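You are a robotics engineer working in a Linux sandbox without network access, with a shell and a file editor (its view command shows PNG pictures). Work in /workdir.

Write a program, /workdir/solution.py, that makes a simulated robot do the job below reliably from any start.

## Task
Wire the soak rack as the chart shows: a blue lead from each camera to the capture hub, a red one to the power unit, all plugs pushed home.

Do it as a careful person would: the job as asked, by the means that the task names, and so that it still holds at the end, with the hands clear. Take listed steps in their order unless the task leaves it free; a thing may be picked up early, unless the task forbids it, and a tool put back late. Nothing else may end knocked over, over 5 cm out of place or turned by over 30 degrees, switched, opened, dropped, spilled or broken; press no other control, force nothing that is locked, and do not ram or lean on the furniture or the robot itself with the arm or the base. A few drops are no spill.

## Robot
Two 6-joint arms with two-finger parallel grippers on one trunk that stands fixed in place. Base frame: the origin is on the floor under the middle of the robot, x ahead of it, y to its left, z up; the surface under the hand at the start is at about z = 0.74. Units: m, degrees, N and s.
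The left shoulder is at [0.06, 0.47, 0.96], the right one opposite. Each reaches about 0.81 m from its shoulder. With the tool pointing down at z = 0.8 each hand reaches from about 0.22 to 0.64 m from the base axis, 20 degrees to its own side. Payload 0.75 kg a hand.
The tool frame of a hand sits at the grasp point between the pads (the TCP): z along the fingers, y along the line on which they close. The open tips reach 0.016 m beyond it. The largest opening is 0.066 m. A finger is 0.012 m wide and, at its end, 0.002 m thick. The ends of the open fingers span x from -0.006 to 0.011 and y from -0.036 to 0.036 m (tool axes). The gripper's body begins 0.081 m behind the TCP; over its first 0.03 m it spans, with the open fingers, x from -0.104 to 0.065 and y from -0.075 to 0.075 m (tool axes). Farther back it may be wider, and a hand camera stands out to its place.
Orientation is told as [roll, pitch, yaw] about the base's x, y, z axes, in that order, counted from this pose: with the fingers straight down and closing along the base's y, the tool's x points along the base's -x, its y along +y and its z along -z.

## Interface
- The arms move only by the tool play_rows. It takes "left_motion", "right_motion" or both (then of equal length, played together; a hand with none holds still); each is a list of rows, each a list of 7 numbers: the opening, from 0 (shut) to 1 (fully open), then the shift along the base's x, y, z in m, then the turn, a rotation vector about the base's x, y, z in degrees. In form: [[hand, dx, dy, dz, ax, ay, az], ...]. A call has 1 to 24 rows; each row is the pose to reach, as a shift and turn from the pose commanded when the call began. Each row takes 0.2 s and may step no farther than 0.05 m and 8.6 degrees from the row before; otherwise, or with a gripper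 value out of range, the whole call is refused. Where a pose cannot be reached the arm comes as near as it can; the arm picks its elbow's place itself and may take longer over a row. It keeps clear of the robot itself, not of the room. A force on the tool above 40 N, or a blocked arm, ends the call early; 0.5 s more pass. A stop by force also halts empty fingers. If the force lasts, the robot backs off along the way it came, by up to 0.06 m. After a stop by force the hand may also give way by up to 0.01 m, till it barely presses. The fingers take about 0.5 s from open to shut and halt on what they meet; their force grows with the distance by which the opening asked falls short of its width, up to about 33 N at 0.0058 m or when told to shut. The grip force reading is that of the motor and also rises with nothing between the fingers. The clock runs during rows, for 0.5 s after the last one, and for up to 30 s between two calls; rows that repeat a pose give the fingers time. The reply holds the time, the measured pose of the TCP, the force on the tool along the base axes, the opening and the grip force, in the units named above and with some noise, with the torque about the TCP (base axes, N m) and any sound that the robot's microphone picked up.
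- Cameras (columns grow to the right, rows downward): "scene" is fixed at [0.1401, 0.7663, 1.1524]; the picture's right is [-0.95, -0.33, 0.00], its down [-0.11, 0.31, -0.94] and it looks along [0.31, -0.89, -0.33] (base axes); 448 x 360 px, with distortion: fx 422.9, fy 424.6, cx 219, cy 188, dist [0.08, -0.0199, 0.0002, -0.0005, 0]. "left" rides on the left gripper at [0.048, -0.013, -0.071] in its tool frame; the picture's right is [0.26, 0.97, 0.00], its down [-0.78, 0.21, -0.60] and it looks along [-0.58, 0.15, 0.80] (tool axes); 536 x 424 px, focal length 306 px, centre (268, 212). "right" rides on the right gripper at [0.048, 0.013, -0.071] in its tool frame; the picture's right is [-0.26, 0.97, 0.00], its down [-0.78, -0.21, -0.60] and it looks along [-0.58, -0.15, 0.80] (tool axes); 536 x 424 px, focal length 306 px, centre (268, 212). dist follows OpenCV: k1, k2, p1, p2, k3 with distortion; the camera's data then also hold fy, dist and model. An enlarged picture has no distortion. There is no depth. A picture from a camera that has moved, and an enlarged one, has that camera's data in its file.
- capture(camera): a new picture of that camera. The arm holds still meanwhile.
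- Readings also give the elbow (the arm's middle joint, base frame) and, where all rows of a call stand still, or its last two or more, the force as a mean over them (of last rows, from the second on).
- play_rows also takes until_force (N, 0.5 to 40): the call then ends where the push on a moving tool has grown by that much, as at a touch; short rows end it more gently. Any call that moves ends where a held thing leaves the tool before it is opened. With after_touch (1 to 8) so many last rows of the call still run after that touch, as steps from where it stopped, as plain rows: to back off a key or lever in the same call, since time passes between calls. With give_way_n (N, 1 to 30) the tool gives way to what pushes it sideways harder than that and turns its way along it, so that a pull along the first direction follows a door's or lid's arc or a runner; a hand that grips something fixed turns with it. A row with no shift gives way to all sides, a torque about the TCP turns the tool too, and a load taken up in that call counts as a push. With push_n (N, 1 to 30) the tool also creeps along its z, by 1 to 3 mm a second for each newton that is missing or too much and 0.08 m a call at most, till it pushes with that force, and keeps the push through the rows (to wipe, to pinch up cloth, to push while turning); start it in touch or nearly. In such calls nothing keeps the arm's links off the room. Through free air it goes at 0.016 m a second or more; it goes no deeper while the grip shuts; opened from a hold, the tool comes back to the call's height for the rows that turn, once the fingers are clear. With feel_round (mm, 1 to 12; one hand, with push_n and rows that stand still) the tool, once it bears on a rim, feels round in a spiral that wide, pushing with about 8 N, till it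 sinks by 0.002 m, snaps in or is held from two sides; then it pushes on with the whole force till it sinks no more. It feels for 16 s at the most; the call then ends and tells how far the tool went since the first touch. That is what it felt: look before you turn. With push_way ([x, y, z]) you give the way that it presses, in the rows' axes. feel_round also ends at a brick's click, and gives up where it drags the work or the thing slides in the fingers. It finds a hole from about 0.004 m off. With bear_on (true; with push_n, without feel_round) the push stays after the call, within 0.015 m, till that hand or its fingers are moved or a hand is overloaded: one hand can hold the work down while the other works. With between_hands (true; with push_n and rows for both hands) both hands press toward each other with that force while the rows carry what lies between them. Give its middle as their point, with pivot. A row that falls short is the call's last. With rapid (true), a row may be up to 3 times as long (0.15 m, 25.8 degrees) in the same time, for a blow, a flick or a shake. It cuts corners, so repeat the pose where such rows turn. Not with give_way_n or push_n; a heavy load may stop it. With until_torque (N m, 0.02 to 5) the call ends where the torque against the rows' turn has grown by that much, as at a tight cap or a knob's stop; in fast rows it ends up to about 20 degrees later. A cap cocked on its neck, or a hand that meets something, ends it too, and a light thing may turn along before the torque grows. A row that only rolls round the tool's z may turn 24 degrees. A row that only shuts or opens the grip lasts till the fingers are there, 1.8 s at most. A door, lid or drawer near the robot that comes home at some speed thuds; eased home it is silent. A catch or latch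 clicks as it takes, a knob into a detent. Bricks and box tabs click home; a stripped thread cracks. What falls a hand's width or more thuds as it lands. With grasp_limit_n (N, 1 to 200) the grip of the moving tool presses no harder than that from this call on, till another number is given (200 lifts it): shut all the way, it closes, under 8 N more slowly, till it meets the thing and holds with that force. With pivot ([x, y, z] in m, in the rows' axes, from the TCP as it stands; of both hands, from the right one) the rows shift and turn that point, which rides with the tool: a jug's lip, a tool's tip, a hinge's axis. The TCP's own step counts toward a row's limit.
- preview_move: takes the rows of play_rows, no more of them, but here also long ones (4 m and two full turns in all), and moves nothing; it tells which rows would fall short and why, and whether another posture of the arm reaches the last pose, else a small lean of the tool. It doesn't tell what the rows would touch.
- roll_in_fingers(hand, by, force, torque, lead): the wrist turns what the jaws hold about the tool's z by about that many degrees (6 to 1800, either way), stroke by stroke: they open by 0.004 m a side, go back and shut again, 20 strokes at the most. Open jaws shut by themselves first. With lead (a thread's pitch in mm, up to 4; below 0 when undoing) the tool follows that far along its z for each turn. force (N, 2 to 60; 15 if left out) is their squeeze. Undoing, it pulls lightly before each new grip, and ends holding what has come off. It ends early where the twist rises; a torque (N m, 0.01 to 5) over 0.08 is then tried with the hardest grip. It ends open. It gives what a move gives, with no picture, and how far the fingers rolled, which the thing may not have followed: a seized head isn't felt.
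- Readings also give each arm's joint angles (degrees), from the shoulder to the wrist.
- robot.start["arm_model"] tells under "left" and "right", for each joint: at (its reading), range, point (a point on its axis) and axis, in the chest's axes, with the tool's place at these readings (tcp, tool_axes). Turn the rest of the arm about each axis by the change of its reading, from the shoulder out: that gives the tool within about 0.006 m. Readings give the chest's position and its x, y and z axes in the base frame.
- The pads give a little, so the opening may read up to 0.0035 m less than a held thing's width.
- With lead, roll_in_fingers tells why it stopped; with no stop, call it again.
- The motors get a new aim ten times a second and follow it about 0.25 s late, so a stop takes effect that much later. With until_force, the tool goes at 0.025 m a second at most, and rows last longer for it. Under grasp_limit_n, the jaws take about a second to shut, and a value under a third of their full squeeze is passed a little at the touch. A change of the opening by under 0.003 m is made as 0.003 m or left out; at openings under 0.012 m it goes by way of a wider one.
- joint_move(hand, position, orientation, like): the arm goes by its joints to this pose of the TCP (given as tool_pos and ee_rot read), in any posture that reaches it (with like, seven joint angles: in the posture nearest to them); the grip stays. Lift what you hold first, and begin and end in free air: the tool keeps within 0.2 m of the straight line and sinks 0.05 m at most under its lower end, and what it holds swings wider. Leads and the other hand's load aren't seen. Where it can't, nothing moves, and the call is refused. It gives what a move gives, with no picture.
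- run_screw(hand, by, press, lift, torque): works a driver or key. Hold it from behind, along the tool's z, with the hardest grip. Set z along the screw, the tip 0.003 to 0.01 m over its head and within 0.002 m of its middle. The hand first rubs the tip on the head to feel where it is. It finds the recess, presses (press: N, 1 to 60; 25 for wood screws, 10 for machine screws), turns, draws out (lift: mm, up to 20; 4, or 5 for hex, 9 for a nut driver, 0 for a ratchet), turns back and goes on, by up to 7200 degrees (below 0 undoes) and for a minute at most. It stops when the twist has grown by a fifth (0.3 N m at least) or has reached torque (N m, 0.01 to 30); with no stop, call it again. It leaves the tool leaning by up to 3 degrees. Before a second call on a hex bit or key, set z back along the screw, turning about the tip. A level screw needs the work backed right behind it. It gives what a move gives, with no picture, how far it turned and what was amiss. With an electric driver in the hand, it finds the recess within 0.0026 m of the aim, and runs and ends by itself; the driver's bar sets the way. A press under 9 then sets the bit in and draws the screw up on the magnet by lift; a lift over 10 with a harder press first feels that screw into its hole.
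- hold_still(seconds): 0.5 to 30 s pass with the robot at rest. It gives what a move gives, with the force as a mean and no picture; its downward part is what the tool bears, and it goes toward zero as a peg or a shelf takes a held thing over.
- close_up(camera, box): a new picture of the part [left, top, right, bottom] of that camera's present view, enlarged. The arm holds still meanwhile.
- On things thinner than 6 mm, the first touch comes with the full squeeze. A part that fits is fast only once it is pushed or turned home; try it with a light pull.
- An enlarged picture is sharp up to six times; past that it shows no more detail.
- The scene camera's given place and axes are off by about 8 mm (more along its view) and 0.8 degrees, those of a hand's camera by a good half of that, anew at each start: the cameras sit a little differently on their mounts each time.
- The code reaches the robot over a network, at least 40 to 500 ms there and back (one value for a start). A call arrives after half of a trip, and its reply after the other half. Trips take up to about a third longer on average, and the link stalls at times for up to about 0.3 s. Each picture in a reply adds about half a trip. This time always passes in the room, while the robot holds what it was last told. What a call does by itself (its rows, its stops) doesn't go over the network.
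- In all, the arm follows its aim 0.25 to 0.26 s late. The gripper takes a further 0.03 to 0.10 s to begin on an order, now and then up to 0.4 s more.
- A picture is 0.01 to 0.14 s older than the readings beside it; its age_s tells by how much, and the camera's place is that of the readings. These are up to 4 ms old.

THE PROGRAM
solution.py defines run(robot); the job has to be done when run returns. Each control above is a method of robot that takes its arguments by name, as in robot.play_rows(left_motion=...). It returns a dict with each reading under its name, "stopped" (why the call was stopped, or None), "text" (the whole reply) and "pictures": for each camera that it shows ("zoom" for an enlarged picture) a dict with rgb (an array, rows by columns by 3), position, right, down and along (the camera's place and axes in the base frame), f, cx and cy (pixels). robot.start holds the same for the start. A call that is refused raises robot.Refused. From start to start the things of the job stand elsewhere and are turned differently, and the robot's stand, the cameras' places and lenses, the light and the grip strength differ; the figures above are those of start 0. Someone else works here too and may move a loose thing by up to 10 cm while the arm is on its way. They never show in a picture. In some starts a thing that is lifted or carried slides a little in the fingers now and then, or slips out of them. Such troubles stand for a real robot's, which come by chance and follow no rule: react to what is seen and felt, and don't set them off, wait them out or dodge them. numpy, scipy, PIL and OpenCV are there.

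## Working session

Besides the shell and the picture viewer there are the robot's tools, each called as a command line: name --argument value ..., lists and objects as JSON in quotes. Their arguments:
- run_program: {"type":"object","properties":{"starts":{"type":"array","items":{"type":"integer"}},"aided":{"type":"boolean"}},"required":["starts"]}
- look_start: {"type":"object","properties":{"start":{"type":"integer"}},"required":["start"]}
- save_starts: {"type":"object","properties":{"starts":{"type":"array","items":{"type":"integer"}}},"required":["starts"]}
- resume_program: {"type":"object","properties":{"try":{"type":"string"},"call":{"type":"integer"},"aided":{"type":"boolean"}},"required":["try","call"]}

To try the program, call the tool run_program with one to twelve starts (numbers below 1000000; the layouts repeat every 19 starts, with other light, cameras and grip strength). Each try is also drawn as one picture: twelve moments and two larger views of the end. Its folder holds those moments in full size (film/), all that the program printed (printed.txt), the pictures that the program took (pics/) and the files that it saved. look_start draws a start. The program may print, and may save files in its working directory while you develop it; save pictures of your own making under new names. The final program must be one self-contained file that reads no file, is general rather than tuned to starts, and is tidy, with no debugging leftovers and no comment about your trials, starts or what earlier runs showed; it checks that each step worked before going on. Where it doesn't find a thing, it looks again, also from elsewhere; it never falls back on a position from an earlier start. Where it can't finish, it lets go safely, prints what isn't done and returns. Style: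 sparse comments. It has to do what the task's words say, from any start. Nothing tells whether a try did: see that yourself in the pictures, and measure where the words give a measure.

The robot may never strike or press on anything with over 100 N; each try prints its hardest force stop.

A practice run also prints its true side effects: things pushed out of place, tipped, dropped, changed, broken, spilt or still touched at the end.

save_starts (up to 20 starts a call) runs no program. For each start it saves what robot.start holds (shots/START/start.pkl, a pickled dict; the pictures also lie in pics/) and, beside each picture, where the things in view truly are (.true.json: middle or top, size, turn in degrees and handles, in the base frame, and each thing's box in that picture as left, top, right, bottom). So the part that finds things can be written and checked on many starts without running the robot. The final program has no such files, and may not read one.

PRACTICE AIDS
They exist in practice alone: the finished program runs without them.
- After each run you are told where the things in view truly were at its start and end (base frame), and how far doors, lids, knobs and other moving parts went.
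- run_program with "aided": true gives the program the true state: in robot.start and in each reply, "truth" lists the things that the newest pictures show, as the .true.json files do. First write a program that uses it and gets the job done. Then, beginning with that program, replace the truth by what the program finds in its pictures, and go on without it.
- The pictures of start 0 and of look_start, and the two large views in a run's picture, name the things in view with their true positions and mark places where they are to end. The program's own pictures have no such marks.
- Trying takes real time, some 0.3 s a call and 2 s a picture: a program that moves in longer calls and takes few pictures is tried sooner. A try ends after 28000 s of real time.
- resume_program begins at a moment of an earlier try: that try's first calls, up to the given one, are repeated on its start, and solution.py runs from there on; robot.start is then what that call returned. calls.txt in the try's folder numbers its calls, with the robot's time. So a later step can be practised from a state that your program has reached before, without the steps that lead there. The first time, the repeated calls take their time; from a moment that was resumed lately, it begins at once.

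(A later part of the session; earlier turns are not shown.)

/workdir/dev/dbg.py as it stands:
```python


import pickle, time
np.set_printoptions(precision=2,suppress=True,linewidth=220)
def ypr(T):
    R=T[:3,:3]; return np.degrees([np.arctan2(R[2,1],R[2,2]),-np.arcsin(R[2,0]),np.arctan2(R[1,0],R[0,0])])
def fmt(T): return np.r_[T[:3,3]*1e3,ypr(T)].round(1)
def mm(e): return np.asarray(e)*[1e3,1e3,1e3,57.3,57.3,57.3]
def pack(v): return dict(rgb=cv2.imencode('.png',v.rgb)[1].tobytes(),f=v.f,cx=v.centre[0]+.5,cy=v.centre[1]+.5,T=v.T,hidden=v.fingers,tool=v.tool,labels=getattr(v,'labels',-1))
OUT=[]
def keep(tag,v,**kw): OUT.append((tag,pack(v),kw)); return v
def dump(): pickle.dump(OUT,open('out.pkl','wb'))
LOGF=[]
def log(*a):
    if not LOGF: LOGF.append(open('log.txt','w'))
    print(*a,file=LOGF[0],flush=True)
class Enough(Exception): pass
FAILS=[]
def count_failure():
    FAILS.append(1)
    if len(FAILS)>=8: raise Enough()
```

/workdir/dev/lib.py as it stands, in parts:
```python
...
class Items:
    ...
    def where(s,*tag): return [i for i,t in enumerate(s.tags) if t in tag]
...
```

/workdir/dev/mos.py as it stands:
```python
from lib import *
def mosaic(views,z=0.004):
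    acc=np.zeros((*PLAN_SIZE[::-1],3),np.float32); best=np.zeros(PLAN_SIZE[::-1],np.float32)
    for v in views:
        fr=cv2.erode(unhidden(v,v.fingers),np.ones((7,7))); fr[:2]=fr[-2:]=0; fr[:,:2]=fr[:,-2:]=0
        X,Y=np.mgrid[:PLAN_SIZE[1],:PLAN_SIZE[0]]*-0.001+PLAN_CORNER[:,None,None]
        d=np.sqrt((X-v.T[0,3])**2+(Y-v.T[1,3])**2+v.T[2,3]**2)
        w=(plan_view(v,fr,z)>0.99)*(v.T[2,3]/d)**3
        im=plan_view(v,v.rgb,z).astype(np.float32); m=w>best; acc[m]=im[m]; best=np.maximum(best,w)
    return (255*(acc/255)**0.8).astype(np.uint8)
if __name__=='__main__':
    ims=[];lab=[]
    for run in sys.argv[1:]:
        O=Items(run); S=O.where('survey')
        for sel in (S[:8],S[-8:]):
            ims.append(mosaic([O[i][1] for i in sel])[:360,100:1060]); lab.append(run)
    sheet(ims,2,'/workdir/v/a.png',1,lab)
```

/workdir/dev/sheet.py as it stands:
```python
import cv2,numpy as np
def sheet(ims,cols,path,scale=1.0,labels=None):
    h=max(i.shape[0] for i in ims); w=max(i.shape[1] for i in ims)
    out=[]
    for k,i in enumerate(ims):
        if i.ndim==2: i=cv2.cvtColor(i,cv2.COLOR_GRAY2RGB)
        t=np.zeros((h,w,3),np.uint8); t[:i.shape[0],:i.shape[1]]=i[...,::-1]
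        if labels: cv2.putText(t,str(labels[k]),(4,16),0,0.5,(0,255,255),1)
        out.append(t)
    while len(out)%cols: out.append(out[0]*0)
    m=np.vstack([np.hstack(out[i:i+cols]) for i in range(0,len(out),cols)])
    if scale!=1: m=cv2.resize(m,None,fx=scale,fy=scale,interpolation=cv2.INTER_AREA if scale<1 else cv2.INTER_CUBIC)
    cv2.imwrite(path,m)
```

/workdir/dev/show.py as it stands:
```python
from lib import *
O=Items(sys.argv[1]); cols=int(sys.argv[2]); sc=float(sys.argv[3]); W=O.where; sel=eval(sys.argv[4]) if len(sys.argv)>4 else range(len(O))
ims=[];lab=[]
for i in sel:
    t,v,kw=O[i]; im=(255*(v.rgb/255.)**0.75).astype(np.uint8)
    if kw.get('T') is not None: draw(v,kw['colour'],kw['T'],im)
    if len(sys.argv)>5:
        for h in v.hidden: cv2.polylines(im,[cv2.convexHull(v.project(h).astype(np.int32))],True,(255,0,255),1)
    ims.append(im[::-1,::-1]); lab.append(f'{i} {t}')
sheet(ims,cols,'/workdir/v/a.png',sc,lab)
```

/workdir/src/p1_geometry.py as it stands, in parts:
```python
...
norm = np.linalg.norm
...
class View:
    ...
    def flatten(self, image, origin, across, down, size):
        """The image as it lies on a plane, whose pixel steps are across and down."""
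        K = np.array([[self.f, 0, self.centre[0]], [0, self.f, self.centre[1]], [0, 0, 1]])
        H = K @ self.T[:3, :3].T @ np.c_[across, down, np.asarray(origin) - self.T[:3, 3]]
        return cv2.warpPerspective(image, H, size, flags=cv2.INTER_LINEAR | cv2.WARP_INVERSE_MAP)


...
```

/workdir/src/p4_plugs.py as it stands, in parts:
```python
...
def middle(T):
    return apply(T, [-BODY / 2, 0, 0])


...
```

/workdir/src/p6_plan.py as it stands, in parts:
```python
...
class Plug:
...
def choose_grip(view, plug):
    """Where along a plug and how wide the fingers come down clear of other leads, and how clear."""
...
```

run_program --starts '[2,3,5,6,7,8,9,13]'

```text
start 2: the program ran to its end; ended at 1713 s after 1113 calls; force stops 0; side effects: none; picture: runs/016_start2/film.png
truly, at the start (base frame, m): data lead middle [0.354, 0.384, 0.742]; data plug middle [0.456, 0.44, 0.745], turned -73.0 degrees; data plug middle [0.47, 0.394, 0.745], turned -73.0 degrees; data lead middle [0.277, 0.203, 0.742]; data plug middle [0.389, 0.235, 0.745], turned -85.0 degrees; data plug middle [0.392, 0.19, 0.746], turned -87.0 degrees; data lead middle [0.364, 0.226, 0.743]; data plug middle [0.474, 0.252, 0.745], turned -83.0 degrees; data plug middle [0.48, 0.204, 0.745], turned -83.0 degrees; data lead middle [0.351, 0.159, 0.743]; data plug middle [0.467, 0.154, 0.745], turned -105.0 degrees; data plug middle [0.455, 0.107, 0.745], turned -105.0 degrees; power lead middle [0.349, 0.067, 0.742]; power plug middle [0.465, 0.056, 0.746], turned -108.0 degrees; power plug middle [0.451, 0.01, 0.746], turned -108.0 degrees; power lead middle [0.363, -0.023, 0.742]
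truly, at the end (base frame, m): data lead middle [0.408, 0.259, 0.756]; data plug middle [0.519, 0.313, 0.772], turned -90.0 degrees; data plug middle [0.519, 0.212, 0.772], turned -90.0 degrees; data lead middle [0.437, 0.212, 0.756]; data plug middle [0.518, 0.346, 0.772], turned -87.0 degrees; data plug middle [0.519, 0.072, 0.772], turned -90.0 degrees; data lead middle [0.424, 0.264, 0.755]; data plug middle [0.519, 0.381, 0.772], turned -90.0 degrees; data plug middle [0.519, 0.142, 0.772], turned -90.0 degrees; data lead middle [0.433, 0.141, 0.754]; data plug middle [0.518, 0.277, 0.772], turned -85.0 degrees; data plug middle [0.518, 0.003, 0.771], turned -92.0 degrees; power lead middle [0.435, 0.039, 0.753]; power plug middle [0.519, 0.178, 0.772], turned -89.0 degrees; power plug middle [0.519, -0.099, 0.772], turned -91.0 degrees; power lead middle [0.434, -0.031, 0.754]
Trying the blue plug for camera C again: the fingers closed to 0 mm
Trying the blue plug for camera C again: the left arm stopped in row 3 (left hand): the arm was blocked; the commanded pose is now the measured one
All the plugs are home.

start 3: the program ran to its end; ended at 2089 s after 1210 calls; force stops 1, the hardest at 40 N; side effects: none; picture: runs/016_start3/film.png
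truly, at the start (base frame, m): data lead middle [0.384, 0.301, 0.742]; data plug middle [0.495, 0.335, 0.745], turned -85.0 degrees; data plug middle [0.499, 0.287, 0.745], turned -85.0 degrees; data lead middle [0.374, 0.225, 0.742]; data plug middle [0.49, 0.229, 0.745], turned -100.0 degrees; data plug middle [0.482, 0.182, 0.745], turned -100.0 degrees; data lead middle [0.297, 0.104, 0.743]; data plug middle [0.418, 0.087, 0.745], turned -110.0 degrees; data plug middle [0.39, 0.043, 0.745], turned -106.0 degrees; data lead middle [0.364, 0.049, 0.742]; data plug middle [0.48, 0.039, 0.745], turned -107.0 degrees; data plug middle [0.466, -0.007, 0.745], turned -107.0 degrees; power lead middle [0.357, -0.121, 0.743]; power plug middle [0.459, -0.065, 0.746], turned -71.0 degrees; power plug middle [0.472, -0.109, 0.746], turned -79.0 degrees; power lead middle [0.336, -0.178, 0.743]
truly, at the end (base frame, m): data lead middle [0.408, 0.11, 0.755]; data plug middle [0.519, 0.163, 0.772], turned -90.0 degrees; data plug middle [0.519, 0.062, 0.772], turned -90.0 degrees; data lead middle [0.426, 0.115, 0.756]; data plug middle [0.519, 0.231, 0.772], turned -90.0 degrees; data plug middle [0.519, -0.008, 0.772], turned -90.0 degrees; data lead middle [0.435, 0.062, 0.755]; data plug middle [0.519, 0.197, 0.772], turned -90.0 degrees; data plug middle [0.519, -0.078, 0.772], turned -90.0 degrees; data lead middle [0.432, -0.012, 0.752]; data plug middle [0.518, 0.127, 0.772], turned -82.0 degrees; data plug middle [0.519, -0.147, 0.772], turned -94.0 degrees; power lead middle [0.439, -0.106, 0.756]; power plug middle [0.519, 0.028, 0.772], turned -88.0 degrees; power plug middle [0.519, -0.248, 0.772], turned -91.0 degrees; power lead middle [0.442, -0.183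, 0.756]
Trying the red plug for camera B again: it was not found
Trying the red plug for camera B again: it was not found
Trying the red plug for power unit port 4 again: the right arm stopped in row 3 (right hand): the force on the tool passed its limit at 40 N (the readings are from after the stop); the commanded pose is now the measured one
All the plugs are home.

start 5: the program ran to its end; ended at 1857 s after 1246 calls; force stops 4, the hardest at 53 N; side effects: none; picture: runs/016_start5/film.png
truly, at the start (base frame, m): data lead middle [0.269, 0.266, 0.742]; data plug middle [0.385, 0.251, 0.745], turned -109.0 degrees; data plug middle [0.369, 0.206, 0.745], turned -109.0 degrees; data lead middle [0.372, 0.105, 0.743]; data plug middle [0.477, 0.154, 0.745], turned -75.0 degrees; data plug middle [0.489, 0.108, 0.745], turned -76.0 degrees; data lead middle [0.367, 0.044, 0.742]; data plug middle [0.481, 0.064, 0.745], turned -88.0 degrees; data plug middle [0.48, 0.017, 0.745], turned -94.0 degrees; data lead middle [0.352, -0.082, 0.742]; data plug middle [0.463, -0.045, 0.745], turned -84.0 degrees; data plug middle [0.468, -0.093, 0.745], turned -84.0 degrees; power lead middle [0.341, -0.189, 0.742]; power plug middle [0.449, -0.141, 0.746], turned -74.0 degrees; power plug middle [0.453, -0.186, 0.746], turned -91.0 degrees; power lead middle [0.301, -0.247, 0.743]
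truly, at the end (base frame, m): data lead middle [0.42, 0.05, 0.76]; data plug middle [0.519, 0.113, 0.772], turned -90.0 degrees; data plug middle [0.519, 0.012, 0.772], turned -90.0 degrees; data lead middle [0.425, 0.064, 0.755]; data plug middle [0.519, 0.181, 0.772], turned -90.0 degrees; data plug middle [0.519, -0.058, 0.772], turned -90.0 degrees; data lead middle [0.434, 0.007, 0.753]; data plug middle [0.519, 0.147, 0.772], turned -90.0 degrees; data plug middle [0.519, -0.128, 0.772], turned -90.0 degrees; data lead middle [0.434, -0.061, 0.754]; data plug middle [0.519, 0.079, 0.772], turned -90.0 degrees; data plug middle [0.519, -0.198, 0.772], turned -92.0 degrees; power lead middle [0.434, -0.158, 0.756]; power plug middle [0.519, -0.022, 0.772], turned -90.0 degrees; power plug middle [0.519, -0.299, 0.772], turned -90.0 degrees; power lead middle [0.434, -0.229, 0.755]
Trying the blue plug for camera A again: the left arm stopped in row 1 (left hand): the force on the tool passed its limit at 53 N (the readings are from after the stop); the commanded pose is now the measured one
Trying the blue plug for camera A again: the left arm stopped in row 4 (left hand): the force on the tool passed its limit at 40 N (the readings are from after the stop); the commanded pose is now the measured one
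Trying the blue plug for camera A again: the left arm stopped in row 1 (left hand): the force on the tool passed its limit at 49 N (the readings are from after the stop); the commanded pose is now the measured one
Trying the red plug for power unit port 2 again: the right arm stopped in row 3 (right hand): the force on the tool passed its limit at 40 N (the readings are from after the stop); the commanded pose is now the measured one
All the plugs are home.

start 6: the program ran to its end; ended at 1936 s after 1115 calls; force stops 1, the hardest at 40 N; side effects: none; picture: runs/016_start6/film.png
truly, at the start (base frame, m): data lead middle [0.388, 0.276, 0.744]; data plug middle [0.493, 0.328, 0.745], turned -74.0 degrees; data plug middle [0.504, 0.281, 0.745], turned -76.0 degrees; data lead middle [0.359, 0.248, 0.742]; data plug middle [0.47, 0.212, 0.745], turned -117.0 degrees; data plug middle [0.445, 0.171, 0.745], turned -115.0 degrees; data lead middle [0.297, 0.057, 0.743]; data plug middle [0.4, 0.113, 0.745], turned -73.0 degrees; data plug middle [0.412, 0.066, 0.745], turned -71.0 degrees; data lead middle [0.367, 0.025, 0.744]; data plug middle [0.484, 0.047, 0.745], turned -91.0 degrees; data plug middle [0.478, 0.0, 0.745], turned -96.0 degrees; power lead middle [0.36, -0.046, 0.745]; power plug middle [0.473, -0.067, 0.746], turned -112.0 degrees; power plug middle [0.457, -0.112, 0.746], turned -113.0 degrees; power lead middle [0.273, -0.163, 0.742]
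truly, at the end (base frame, m): data lead middle [0.408, 0.109, 0.756]; data plug middle [0.519, 0.163, 0.772], turned -90.0 degrees; data plug middle [0.519, 0.062, 0.772], turned -90.0 degrees; data lead middle [0.426, 0.116, 0.756]; data plug middle [0.519, 0.231, 0.772], turned -90.0 degrees; data plug middle [0.519, -0.008, 0.772], turned -90.0 degrees; data lead middle [0.437, 0.059, 0.752]; data plug middle [0.519, 0.197, 0.772], turned -90.0 degrees; data plug middle [0.519, -0.078, 0.772], turned -90.0 degrees; data lead middle [0.45, -0.023, 0.755]; data plug middle [0.519, 0.129, 0.772], turned -90.0 degrees; data plug middle [0.519, -0.148, 0.772], turned -90.0 degrees; power lead middle [0.462, -0.093, 0.763]; power plug middle [0.519, 0.028, 0.772], turned -90.0 degrees; power plug middle [0.519, -0.248, 0.772], turned -92.0 degrees; power lead middle [0.434, -0.176, 0.757]
Trying the red plug for camera A again: the left arm stopped in row 4 (left hand): the arm was blocked; the commanded pose is now the measured one
Trying the red plug for camera C again: the right arm stopped in row 4 (right hand): the force on the tool passed its limit at 40 N (the readings are from after the stop); the commanded pose is now the measured one
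All the plugs are home.

start 7: the program ran to its end; ended at 280 s after 136 calls; force stops 0; side effects: none; picture: runs/016_start7/film.png
truly, at the start (base frame, m): data lead middle [0.297, 0.265, 0.743]; data plug middle [0.379, 0.349, 0.745], turned -56.0 degrees; data plug middle [0.405, 0.307, 0.745], turned -55.0 degrees; data lead middle [0.368, 0.238, 0.743]; data plug middle [0.484, 0.247, 0.745], turned -99.0 degrees; data plug middle [0.477, 0.2, 0.745], turned -99.0 degrees; data lead middle [0.357, 0.139, 0.742]; data plug middle [0.473, 0.149, 0.745], turned -97.0 degrees; data plug middle [0.467, 0.102, 0.745], turned -97.0 degrees; data lead middle [0.323, 0.035, 0.742]; data plug middle [0.438, 0.056, 0.745], turned -92.0 degrees; data plug middle [0.436, 0.008, 0.745], turned -92.0 degrees; power lead middle [0.35, -0.091, 0.742]; power plug middle [0.449, -0.031, 0.746], turned -71.0 degrees; power plug middle [0.464, -0.075, 0.746], turned -76.0 degrees; power lead middle [0.324, -0.134, 0.743]
truly, at the end (base frame, m): data lead middle [0.297, 0.265, 0.743]; data plug middle [0.379, 0.349, 0.745], turned -56.0 degrees; data plug middle [0.405, 0.307, 0.745], turned -55.0 degrees; data lead middle [0.368, 0.238, 0.743]; data plug middle [0.484, 0.247, 0.745], turned -99.0 degrees; data plug middle [0.477, 0.2, 0.745], turned -99.0 degrees; data lead middle [0.357, 0.139, 0.742]; data plug middle [0.473, 0.149, 0.745], turned -97.0 degrees; data plug middle [0.467, 0.102, 0.745], turned -97.0 degrees; data lead middle [0.323, 0.035, 0.742]; data plug middle [0.438, 0.056, 0.745], turned -92.0 degrees; data plug middle [0.436, 0.008, 0.745], turned -92.0 degrees; power lead middle [0.35, -0.091, 0.742]; power plug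 middle [0.449, -0.031, 0.746], turned -71.0 degrees; power plug middle [0.464, -0.075, 0.746], turned -76.0 degrees; power lead middle [0.324, -0.134, 0.743]
Stopping: not all the plugs were found
Not done: all the wiring

start 8: the program ran to its end; ended at 1961 s after 1287 calls; force stops 2, the hardest at 46 N; side effects: none; picture: runs/016_start8/film.png
truly, at the start (base frame, m): data lead middle [0.338, 0.394, 0.742]; data plug middle [0.453, 0.372, 0.745], turned -113.0 degrees; data plug middle [0.434, 0.328, 0.745], turned -113.0 degrees; data lead middle [0.36, 0.221, 0.742]; data plug middle [0.469, 0.261, 0.745], turned -82.0 degrees; data plug middle [0.476, 0.213, 0.745], turned -82.0 degrees; data lead middle [0.355, 0.148, 0.742]; data plug middle [0.47, 0.167, 0.745], turned -93.0 degrees; data plug middle [0.468, 0.119, 0.745], turned -93.0 degrees; data lead middle [0.321, 0.075, 0.742]; data plug middle [0.437, 0.08, 0.745], turned -99.0 degrees; data plug middle [0.429, 0.033, 0.745], turned -99.0 degrees; power lead middle [0.353, -0.101, 0.742]; power plug middle [0.451, -0.038, 0.746], turned -73.0 degrees; power plug middle [0.468, -0.082, 0.746], turned -70.0 degrees; power lead middle [0.342, -0.121, 0.745]
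truly, at the end (base frame, m): data lead middle [0.408, 0.159, 0.756]; data plug middle [0.519, 0.213, 0.772], turned -90.0 degrees; data plug middle [0.519, 0.112, 0.772], turned -90.0 degrees; data lead middle [0.444, 0.163, 0.76]; data plug middle [0.519, 0.042, 0.772], turned -90.0 degrees; data plug middle [0.519, 0.281, 0.772], turned -90.0 degrees; data lead middle [0.436, 0.114, 0.755]; data plug middle [0.519, 0.247, 0.772], turned -90.0 degrees; data plug middle [0.519, -0.028, 0.772], turned -90.0 degrees; data lead middle [0.435, 0.041, 0.754]; data plug middle [0.519, 0.179, 0.772], turned -90.0 degrees; data plug middle [0.519, -0.098, 0.772], turned -90.0 degrees; power lead middle [0.434, -0.06, 0.753]; power plug middle [0.519, 0.078, 0.772], turned -90.0 degrees; power plug middle [0.518, -0.199, 0.771], turned -90.0 degrees; power lead middle [0.433, -0.127, 0.756]
While drawing a red lead back: it lies out of reach
Trying the blue plug for hub port 1 again: the left arm stopped in row 1 (left hand): the force on the tool passed its limit at 44 N (the readings are from after the stop); the commanded pose is now the measured one
Trying the blue plug for hub port 1 again: the left arm stopped in row 1 (left hand): the force on the tool passed its limit at 46 N (the readings are from after the stop); the commanded pose is now the measured one
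Trying the red plug for power unit port 4 again: it lies out of reach
Trying the red plug for power unit port 4 again: it lies out of reach
Trying the red plug for power unit port 4 again: it lies out of reach
Trying the red plug for power unit port 4 again: it lies out of reach
Trying the red plug for power unit port 4 again: it lies out of reach
Trying the red plug for power unit port 4 again: it lies out of reach
enough
Not done: red plug for power unit port 4

start 9: the program ran to its end; ended at 1951 s after 1079 calls; force stops 1, the hardest at 40 N; side effects: none; picture: runs/016_start9/film.png
truly, at the start (base frame, m): data lead middle [0.331, 0.314, 0.742]; data plug middle [0.438, 0.36, 0.745], turned -79.0 degrees; data plug middle [0.447, 0.313, 0.745], turned -79.0 degrees; data lead middle [0.363, 0.228, 0.742]; data plug middle [0.471, 0.269, 0.745], turned -81.0 degrees; data plug middle [0.479, 0.221, 0.745], turned -81.0 degrees; data lead middle [0.349, 0.134, 0.742]; data plug middle [0.46, 0.168, 0.745], turned -85.0 degrees; data plug middle [0.464, 0.12, 0.745], turned -85.0 degrees; data lead middle [0.37, 0.009, 0.743]; data plug middle [0.467, 0.075, 0.745], turned -66.0 degrees; data plug middle [0.484, 0.03, 0.745], turned -69.0 degrees; power lead middle [0.374, -0.062, 0.743]; power plug middle [0.489, -0.049, 0.746], turned -90.0 degrees; power plug middle [0.487, -0.097, 0.746], turned -97.0 degrees; power lead middle [0.329, -0.192, 0.742]
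truly, at the end (base frame, m): data lead middle [0.408, 0.16, 0.756]; data plug middle [0.519, 0.213, 0.772], turned -90.0 degrees; data plug middle [0.519, 0.112, 0.772], turned -90.0 degrees; data lead middle [0.424, 0.163, 0.756]; data plug middle [0.519, 0.281, 0.772], turned -90.0 degrees; data plug middle [0.519, 0.042, 0.772], turned -90.0 degrees; data lead middle [0.436, 0.112, 0.756]; data plug middle [0.519, 0.247, 0.772], turned -90.0 degrees; data plug middle [0.519, -0.028, 0.772], turned -90.0 degrees; data lead middle [0.442, 0.045, 0.753]; data plug middle [0.519, 0.179, 0.772], turned -90.0 degrees; data plug middle [0.519, -0.098, 0.772], turned -90.0 degrees; power lead middle [0.469, -0.059, 0.761]; power plug middle [0.519, 0.078, 0.772], turned -90.0 degrees; power plug middle [0.519, -0.198, 0.772], turned 89.0 degrees; power lead middle [0.433, -0.129, 0.755]
Trying the blue plug for hub port 1 again: the left arm stopped in row 1 (left hand): the force on the tool passed its limit at 40 N (the readings are from after the stop); the commanded pose is now the measured one
All the plugs are home.

start 13: the program ran to its end; ended at 2214 s after 1251 calls; force stops 2, the hardest at 40 N; side effects: none; picture: runs/016_start13/film.png
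truly, at the start (base frame, m): data lead middle [0.336, 0.365, 0.742]; data plug middle [0.449, 0.388, 0.745], turned -87.0 degrees; data plug middle [0.451, 0.34, 0.745], turned -93.0 degrees; data lead middle [0.363, 0.289, 0.742]; data plug middle [0.474, 0.26, 0.745], turned -115.0 degrees; data plug middle [0.456, 0.216, 0.745], turned -117.0 degrees; data lead middle [0.273, 0.048, 0.742]; data plug middle [0.382, 0.089, 0.745], turned -82.0 degrees; data plug middle [0.389, 0.041, 0.745], turned -82.0 degrees; data lead middle [0.349, 0.026, 0.743]; data plug middle [0.461, 0.044, 0.745], turned -92.0 degrees; data plug middle [0.46, -0.004, 0.745], turned -92.0 degrees; power lead middle [0.364, -0.051, 0.742]; power plug middle [0.48, -0.042, 0.746], turned -98.0 degrees; power plug middle [0.474, -0.09, 0.746], turned -98.0 degrees; power lead middle [0.355, -0.125, 0.742]
truly, at the end (base frame, m): data lead middle [0.408, 0.16, 0.757]; data plug middle [0.519, 0.213, 0.772], turned -90.0 degrees; data plug middle [0.519, 0.112, 0.772], turned -90.0 degrees; data lead middle [0.425, 0.166, 0.755]; data plug middle [0.519, 0.281, 0.772], turned -89.0 degrees; data plug middle [0.519, 0.042, 0.772], turned -90.0 degrees; data lead middle [0.454, 0.105, 0.758]; data plug middle [0.519, 0.247, 0.772], turned -90.0 degrees; data plug middle [0.519, -0.029, 0.772], turned -89.0 degrees; data lead middle [0.435, 0.042, 0.753]; data plug middle [0.519, 0.179, 0.772], turned -90.0 degrees; data plug middle [0.519, -0.098, 0.772], turned -90.0 degrees; power lead middle [0.435, -0.065, 0.754]; power plug middle [0.519, 0.078, 0.772], turned -90.0 degrees; power plug middle [0.519, -0.199, 0.772], turned -90.0 degrees; power lead middle [0.433, -0.129, 0.756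]
Trying the blue plug for camera C again: the fingers closed to 2 mm
While letting go: the left arm stopped in row 4 (left hand): the force on the tool passed its limit at 40 N (the readings are from after the stop); the commanded pose is now the measured one
Trying the blue plug for hub port 1 again: it did not go into its socket
Trying the blue plug for camera B again: the left arm stopped in row 4 (left hand): the force on the tool passed its limit at 40 N (the readings are from after the stop); the commanded pose is now the measured one
All the plugs are home.
```

```bash
cd /workdir; cat dev/split.py; for s in 2 3 5 6 7 8 9 13; do python dev/split.py 016_start$s; done; cat runs/016_start7/log.txt | cut -c1-250; cat dev/mos2.py
```

```text
import pickle,sys,os
for run in sys.argv[1:]:
    p=f'/workdir/runs/{run}/out.pkl'
    O=pickle.load(open(p,'rb')); d=f'/workdir/runs/{run}/items'; os.makedirs(d,exist_ok=True)
    for i,o in enumerate(O): pickle.dump(o,open(f'{d}/{i:04d}_{o[0].split()[0]}.pkl','wb'))
    print(run,len(O)); del O; os.remove(p)
016_start2 208
016_start3 254
016_start5 218
016_start6 195
016_start7 49
016_start8 257
016_start9 200
016_start13 212
chart {'blue': (np.float32(0.95221543), ('3', '1', '2', '4')), 'red': (np.float32(0.96526885), ('1', '3', '4', '2')), 'camera': (np.float32(0.91017455), ('A', 'B', 'C', 'D'))}
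found {'blue': array([1.  , 1.  , 1.  , 1.  , 1.  , 1.  , 1.  , 0.68]), 'red': array([1., 1., 1., 1., 1., 1.])}
found {'blue': array([1.  , 1.  , 1.  , 1.  , 1.  , 1.  , 1.  , 1.  , 0.68]), 'red': array([1., 1., 1., 1., 1., 1.])}
found {'blue': array([1.  , 1.  , 1.  , 1.  , 1.  , 1.  , 1.  , 1.  , 0.68]), 'red': array([1., 1., 1., 1., 1., 1.])}
found {'blue': array([1.  , 1.  , 1.  , 1.  , 1.  , 1.  , 1.  , 1.  , 0.68]), 'red': array([1., 1., 1., 1., 1., 1.])}
found {'blue': array([1.  , 1.  , 1.  , 1.  , 1.  , 1.  , 1.  , 1.  , 0.68]), 'red': array([1., 1., 1., 1., 1., 1.])}
from mos import *
ims=[];lab=[]
for run in sys.argv[1:]:
    O=Items(run); S=O.where('survey'); M=O.where('mark')
    for sel in ([i for i in S if i<M[0]],[i for i in S if i<M[1]][-8:],S[-8:]):
        ims.append(mosaic([O[i][1] for i in sel])[:330,140:1020]); lab.append(run)
sheet(ims,3,'/workdir/v/a.png',0.75,lab)
```

```bash
cd /workdir && cat dev/mos.py; python dev/show.py 016_start7 4 0.8 "range(0,8)"
```

```text
from lib import *
def mosaic(views,z=0.004):
    acc=np.zeros((*PLAN_SIZE[::-1],3),np.float32); best=np.zeros(PLAN_SIZE[::-1],np.float32)
    for v in views:
        fr=cv2.erode(unhidden(v,v.fingers),np.ones((7,7))); fr[:2]=fr[-2:]=0; fr[:,:2]=fr[:,-2:]=0
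        X,Y=np.mgrid[:PLAN_SIZE[1],:PLAN_SIZE[0]]*-0.001+PLAN_CORNER[:,None,None]
        d=np.sqrt((X-v.T[0,3])**2+(Y-v.T[1,3])**2+v.T[2,3]**2)
        w=(plan_view(v,fr,z)>0.99)*(v.T[2,3]/d)**3
        im=plan_view(v,v.rgb,z).astype(np.float32); m=w>best; acc[m]=im[m]; best=np.maximum(best,w)
    return (255*(acc/255)**0.8).astype(np.uint8)
if __name__=='__main__':
    ims=[];lab=[]
    for run in sys.argv[1:]:
        O=Items(run); S=O.where('survey')
        for sel in (S[:8],S[-8:]):
            ims.append(mosaic([O[i][1] for i in sel])[:360,100:1060]); lab.append(run)
    sheet(ims,2,'/workdir/v/a.png',1,lab)
```

View /workdir/v/a.png

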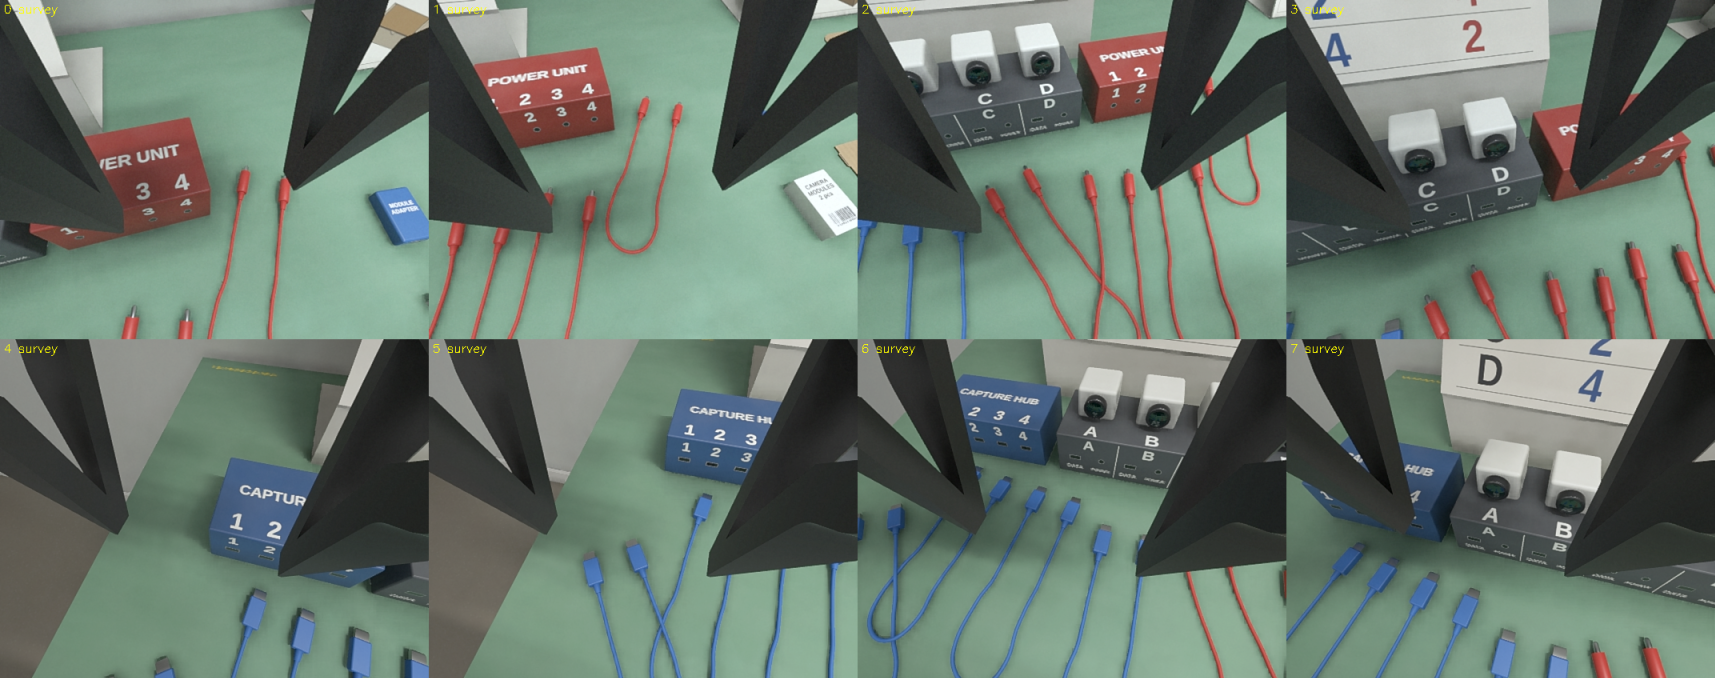

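```bash
cd /workdir && grep -E "==|FAIL|pop|STOP|relay|moved|close|plan" runs/016_start8/log.txt | grep -E -A3 "power unit port 4|tidy red" | cut -c1-150 | head -60; for s in 2 3 5 6 8 9 13; do echo "--- $s"; grep -B3 STOP runs/016_start$s/log.txt | cut -c1-170; done
```

```text
== tidy red plug [ -40.7 -375.2    5.7   -0.4    0.4  -38.7] [-170. -353.    6.    0.   -0.    0.] t 281.1 pic 30
  close [ -40.8 -375.2    4.9    4.8   -0.9  -38.8] 0.98 True
== tidy red plug [ -10.8 -337.9    5.5   -0.5    0.1  -38.9] [-170. -307.    6.    0.   -0.    0.] t 314.6 pic 33
  FAILED it lies out of reach
== tidy red plug [-67.9 -24.4   5.8  -0.1  -0.3  17.1] [-170.  -27.    6.    0.   -0.    0.] t 318.4 pic 34
  close [-67.9 -24.3   5.9  -1.8   0.   16.7] 1.0 True
== tidy red plug [-50.5 -67.3   5.3  -0.4   0.5  19.8] [-170.  -73.    6.    0.   -0.    0.] t 348.4 pic 37
  close [-51.  -67.1   6.   -1.3  -0.5  20.7] 0.99 True
  moved red plug [-170.  -73.    6.    0.   -0.    0.] [-163.4  -62.7    5.6   -0.4   -0.1   14.4] 1.0
== tidy red plug [ -75.2 -173.9    5.7   -0.     0.3  -19.7] [-170. -163.    6.    0.   -0.    0.] t 380.6 pic 41
  close [ -75.3 -173.9    4.9   -1.5   -0.8  -14.7] 0.98 True
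== tidy red plug [ -62.4 -125.8    5.2    0.4    0.3   -5.6] [-170. -117.    6.    0.   -0.    0.] t 407.1 pic 44
  close [ -62.8 -126.4    5.     3.4   -0.6   -6.5] 0.98 True
== tidy red plug [ -52.4 -263.7    5.3   -0.1    0.8   -5.3] [-170. -253.    6.    0.   -0.    0.] t 437.6 pic 48
  close [ -52.6 -263.1    5.1   -1.7    1.5   -7. ] 0.98 True
== tidy red plug [ -40.8 -219.3    5.4   -0.6    0.1  -12. ] [-170. -207.    6.    0.   -0.    0.] t 467.3 pic 51
  close [ -41.  -220.     4.4   -3.8   -0.5  -12.1] 0.98 True
  moved red plug [-170. -207.    6.    0.   -0.    0.] [-203.2 -215.9    5.8    0.     0.4 -167.8] 0.57
== tidy red plug [ -14.2 -334.5    5.5    0.1    0.9  -31.3] [-170. -307.    6.    0.   -0.    0.] t 500.0 pic 55
  close [ -14.7 -334.3    5.     1.2   -1.   -31.7] 0.98 True
== tidy red plug [-171.7 -366.6    5.3   -0.5    0.8  -29.7] [-170. -353.    6.    0.   -0.    0.] t 529.2 pic 58
  moved red plug [-170. -307.    6.    0.   -0.    0.] [-169.2 -314.4    5.3   -0.3    0.4   -4.3] 1.0
  close [-172.4 -369.9    4.2    2.2   -0.8  -43.4] 0.98 True
  moved red plug [-168.8 -255.5    5.6   -0.1   -0.2    1.3] [-162.1 -257.     5.8   -0.1    0.1   -2.9] 0.68
--
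== red plug for power unit port 4 [-168.2 -257.     5.7    0.3    0.    -4.4] t 1430.1 pic 150
  close [-168.1 -257.4    5.1   -0.7   -1.6   -4.2] 0.98 True
  plan ('right', -18)
== red plug for camera C [-167.9 -220.8    5.6    0.1    0.3   10.2] t 1479.6 pic 155
--
== red plug for power unit port 4 [   0.7 -291.    32.6    0.2   -0.2   -0.1] t 1817.2 pic 211
  close [  -1.  -292.5   32.4   -0.3    0.6   -4.8] 0.09 True
  moved red plug for power unit port 4 [ -21. -291.    6.    0.   -0.    0.] [  -6.1 -297.9    5.8   -0.3    0.1  -49.5] 0.97
  close [  -6.3 -297.9    5.6    2.6   -1.2  -49.5] 0.98 True
  plan None
  FAILED it lies out of reach
== red plug for power unit port 4 [  -6.3 -297.9    5.6    2.6   -1.2  -49.5] t 1863.9 pic 223
  close [  -6.3 -297.9    5.6    2.5   -1.6  -49.5] 0.98 True
  plan None
  FAILED it lies out of reach
== red plug for power unit port 4 [  -6.3 -297.9    5.6    2.5   -1.6  -49.5] t 1867.1 pic 225
  close [  -6.2 -297.9    5.7    2.4   -1.7  -49.5] 1.0 True
  plan None
  FAILED it lies out of reach
== red plug for power unit port 4 [  -6.2 -297.9    5.7    2.4   -1.7  -49.5] t 1870.3 pic 227
  close [  -6.3 -297.9    5.5    2.    -1.5  -49.5] 1.0 True
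  plan None
  FAILED it lies out of reach
== red plug for power unit port 4 [  -6.3 -297.9    5.5    2.    -1.5  -49.5] t 1912.8 pic 244
  close [  -6.3 -297.9    5.6    2.4   -1.5  -49.4] 0.98 True
  plan None
  FAILED it lies out of reach
== red plug for power unit port 4 [  -6.3 -297.9    5.6    2.4   -1.5  -49.4] t 1922.2 pic 246
  close [  -6.2 -297.9    5.5    2.    -1.4  -49.5] 0.98 True
  plan None
  FAILED it lies out of reach
--- 2
    push 10 [ 6.21  0.72 -0.14] [ 0.33 -0.5  -0.33] [-20.8, 10.7, 4.8] False
    push 14 [ 6.3   0.98 -0.04] [ 0.33 -0.5  -0.43] [-23.0, 6.0, 3.8] False
    push 17 [6.67 1.03 0.1 ] [ 0.79 -0.55 -0.84] [-22.4, -1.0, 1.2] False
      STOP stopped in row 3 (left hand): the arm was blocked; the commanded pose  [ -27.8  -18.5   43.4 -179.3   39.8 -174.5] [5.2, -7.7, -1.0]
--- 3
    push 6.5 [ 5.9   0.48 -0.87] [-0.2   0.11  0.11] [-21.6, -2.9, 10.2] False
    push 10 [ 6.89  0.29 -1.44] [-0.39  0.23  0.34] [-24.2, -1.8, 9.8] False
    push 14 [ 9.1   0.28 -1.35] [-0.75  0.75  0.58] [-28.7, -2.8, 7.2] False
      STOP stopped in row 3 (right hand): the force on the tool passed its limit  [ -15.9 -291.9   41.7  178.8   18.3  178.5] [-2.6, -1.4, 2.7]
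--- 5
  grip -14 30 -5.0
  hover [-0.2 -0.3 -0.8  0.4  5.2  0.2] 0.92
  at [-2.88  2.97 -5.86  0.8   0.56  0.29] -0.0
      STOP stopped in row 1 (left hand): the force on the tool passed its limit a [-182.1  321.7   28.  -179.3   21.1  174.5] [2.3, -4.8, 0.0]
--
  relay left -20 0 [-142.3  320.9    5.     0.    -0.    25. ]
  grip -15 30 -4.6
  hover [-0.2 -0.  -0.1  0.7  3.8  0.3] 1.0
      STOP stopped in row 4 (left hand): the force on the tool passed its limit a [-186.   322.    27.3 -179.6   20.8  167.8] [-1.0, 0.0, 6.0]
--
  grip -14 30 -4.8
  hover [-1.4 -0.2 -1.1 10.9 13.2  2.8] 0.72
  at [-2.11  1.76 -4.82  0.53  0.44 -0.41] 0.0
      STOP stopped in row 1 (left hand): the force on the tool passed its limit a [-184.1  320.9   28.3 -179.8   21.   169.5] [2.8, -3.6, 0.9]
--
    push 3 [ 5.61 -0.2  -0.05] [-0.09  0.34  0.14] [-7.3, -0.5, 4.9] False
    push 6.5 [ 7.31 -0.3  -0.37] [0.11 0.03 0.53] [-27.3, -5.5, 7.8] False
    push 10 [ 9.85 -0.31 -0.47] [-0.1   0.54  0.13] [-31.5, -5.2, 5.4] False
      STOP stopped in row 3 (right hand): the force on the tool passed its limit  [ -13.9 -223.8   46.8  179.9    0.7  180. ] [-5.0, -2.3, 1.0]
--- 6
    push 10 [ 6.89 -0.95 -0.8 ] [-0.09  0.01 -0.05] [-17.7, 4.2, 3.6] False
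    push 14 [ 9.35 -0.53  0.04] [-0.11  0.23  0.15] [-17.9, 2.7, -0.2] False
       ['heard: snap']
      STOP stopped in row 4 (left hand): the arm was blocked; the commanded pose  [ -20.7   91.1   44.3 -163.9   40.8 -169.2] [1.4, -1.7, 1.8]
--
    step [ 1.25  0.   -0.56] [-14.6, -13.2, 3.7]
    push 3 [ 3.2  -0.01 -1.39] [ 0.04 -0.2   0.27] [-12.1, -5.1, 7.6] False
    push 6.5 [ 5.95 -0.22 -1.75] [-0.25 -0.1   0.48] [-25.6, -14.9, 8.4] False
      STOP stopped in row 4 (right hand): the force on the tool passed its limit  [-20.1 -52.6  41.1 179.6  14.4 179. ] [9.7, 9.1, 2.3]
--- 8
  grip -24 30 -2.8
  hover [-0.8 -0.1  1.6  0.1 -0.6  0.1] 0.88
  at [-1.74  2.07 -4.15  0.42  0.52  0.33] 0.0
      STOP stopped in row 1 (left hand): the force on the tool passed its limit a [-194.7  223.1   25.6 -179.8   22.3 -167.7] [-1.3, 0.3, 1.5]
--
  grip -24 30 -1.7
  hover [-0.6 -0.1  0.8 -0.3  0.7 -0. ] 0.97
  at [-1.48  2.   -3.61  0.14  0.44  0.54] -0.0
      STOP stopped in row 1 (left hand): the force on the tool passed its limit a [-192.8  221.5   25.5  180.    22.5 -172.5] [0.8, -3.1, -1.3]
--- 9
  grip -14 30 -4.7
  hover [ -0.7  -0.2  -2.5 -10.3  10.3  -1.4] 0.97
  at [-3.12  3.15 -5.33  1.28  0.75 -0.1 ] -0.0
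      STOP stopped in row 1 (left hand): the force on the tool passed its limit a [-181.   227.1   32.  -178.2   23.  -173.1] [-6.5, 4.0, 13.7]
--- 13
  hover [-1.4  0.1  0.5 -1.5  2.7 -1.5] 0.82
  at [-2.74  4.43 -7.59 -0.74  1.4  -1.22] 25.076015449713168
  FAILED the fingers closed to 2 mm
      STOP stopped in row 4 (left hand): the force on the tool passed its limit a [-79.  227.5  44.8 151.3  22.8 -64.6] [14.4, -8.5, -1.2]
--
    step [ 1.13 -0.14  0.38] [-13.1, 14.4, 2.2]
    step [ 1.64 -1.52 -0.15] [-14.1, 15.2, 2.6]
    push 3 [ 3.78 -1.84 -0.24] [ 0.17 -0.49 -0.6 ] [-13.2, 9.2, 6.6] False
      STOP stopped in row 4 (left hand): the force on the tool passed its limit a [ -25.3   49.7   45.5 -179.9   14.9 -179.4] [5.1, -4.5, -0.6]
```

```bash
cd /workdir && cat > dev/cov.py <<'E'
from lib import *
ims=[];lab=[]
for run in sys.argv[1:]:
    O=Items(run); last=None
    for i in O.where('close'):
        t,v,kw=O[i]; p=Plug(kw['colour'],kw['T']); a,o,room=choose_grip(v,p)
        if room<0.002 and (last is None or norm(middle(p.T)-last)>0.02):
            last=middle(p.T); ov=O[i-1][1]; m=middle(p.T)
            im=ov.flatten(ov.rgb,[m[0]+.11,m[1]+.09,.004],[0,-.0005,0],[-.0005,0,0],(360,380)); im=(255*(im/255.)**.75).astype(np.uint8)
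            cv2.circle(im,(180,220),3,(255,255,0),-1); ims.append(im); lab.append(f'{run[9:]}:{i} {room*1e3:.1f} {m[0]*1e3:.0f} {m[1]*1e3:.0f}')
sheet(ims,5,'/workdir/v/a.png',1,lab)
E
python dev/cov.py 016_start{2,3,5,6,8,9,13}
```

```text
(no output)
```

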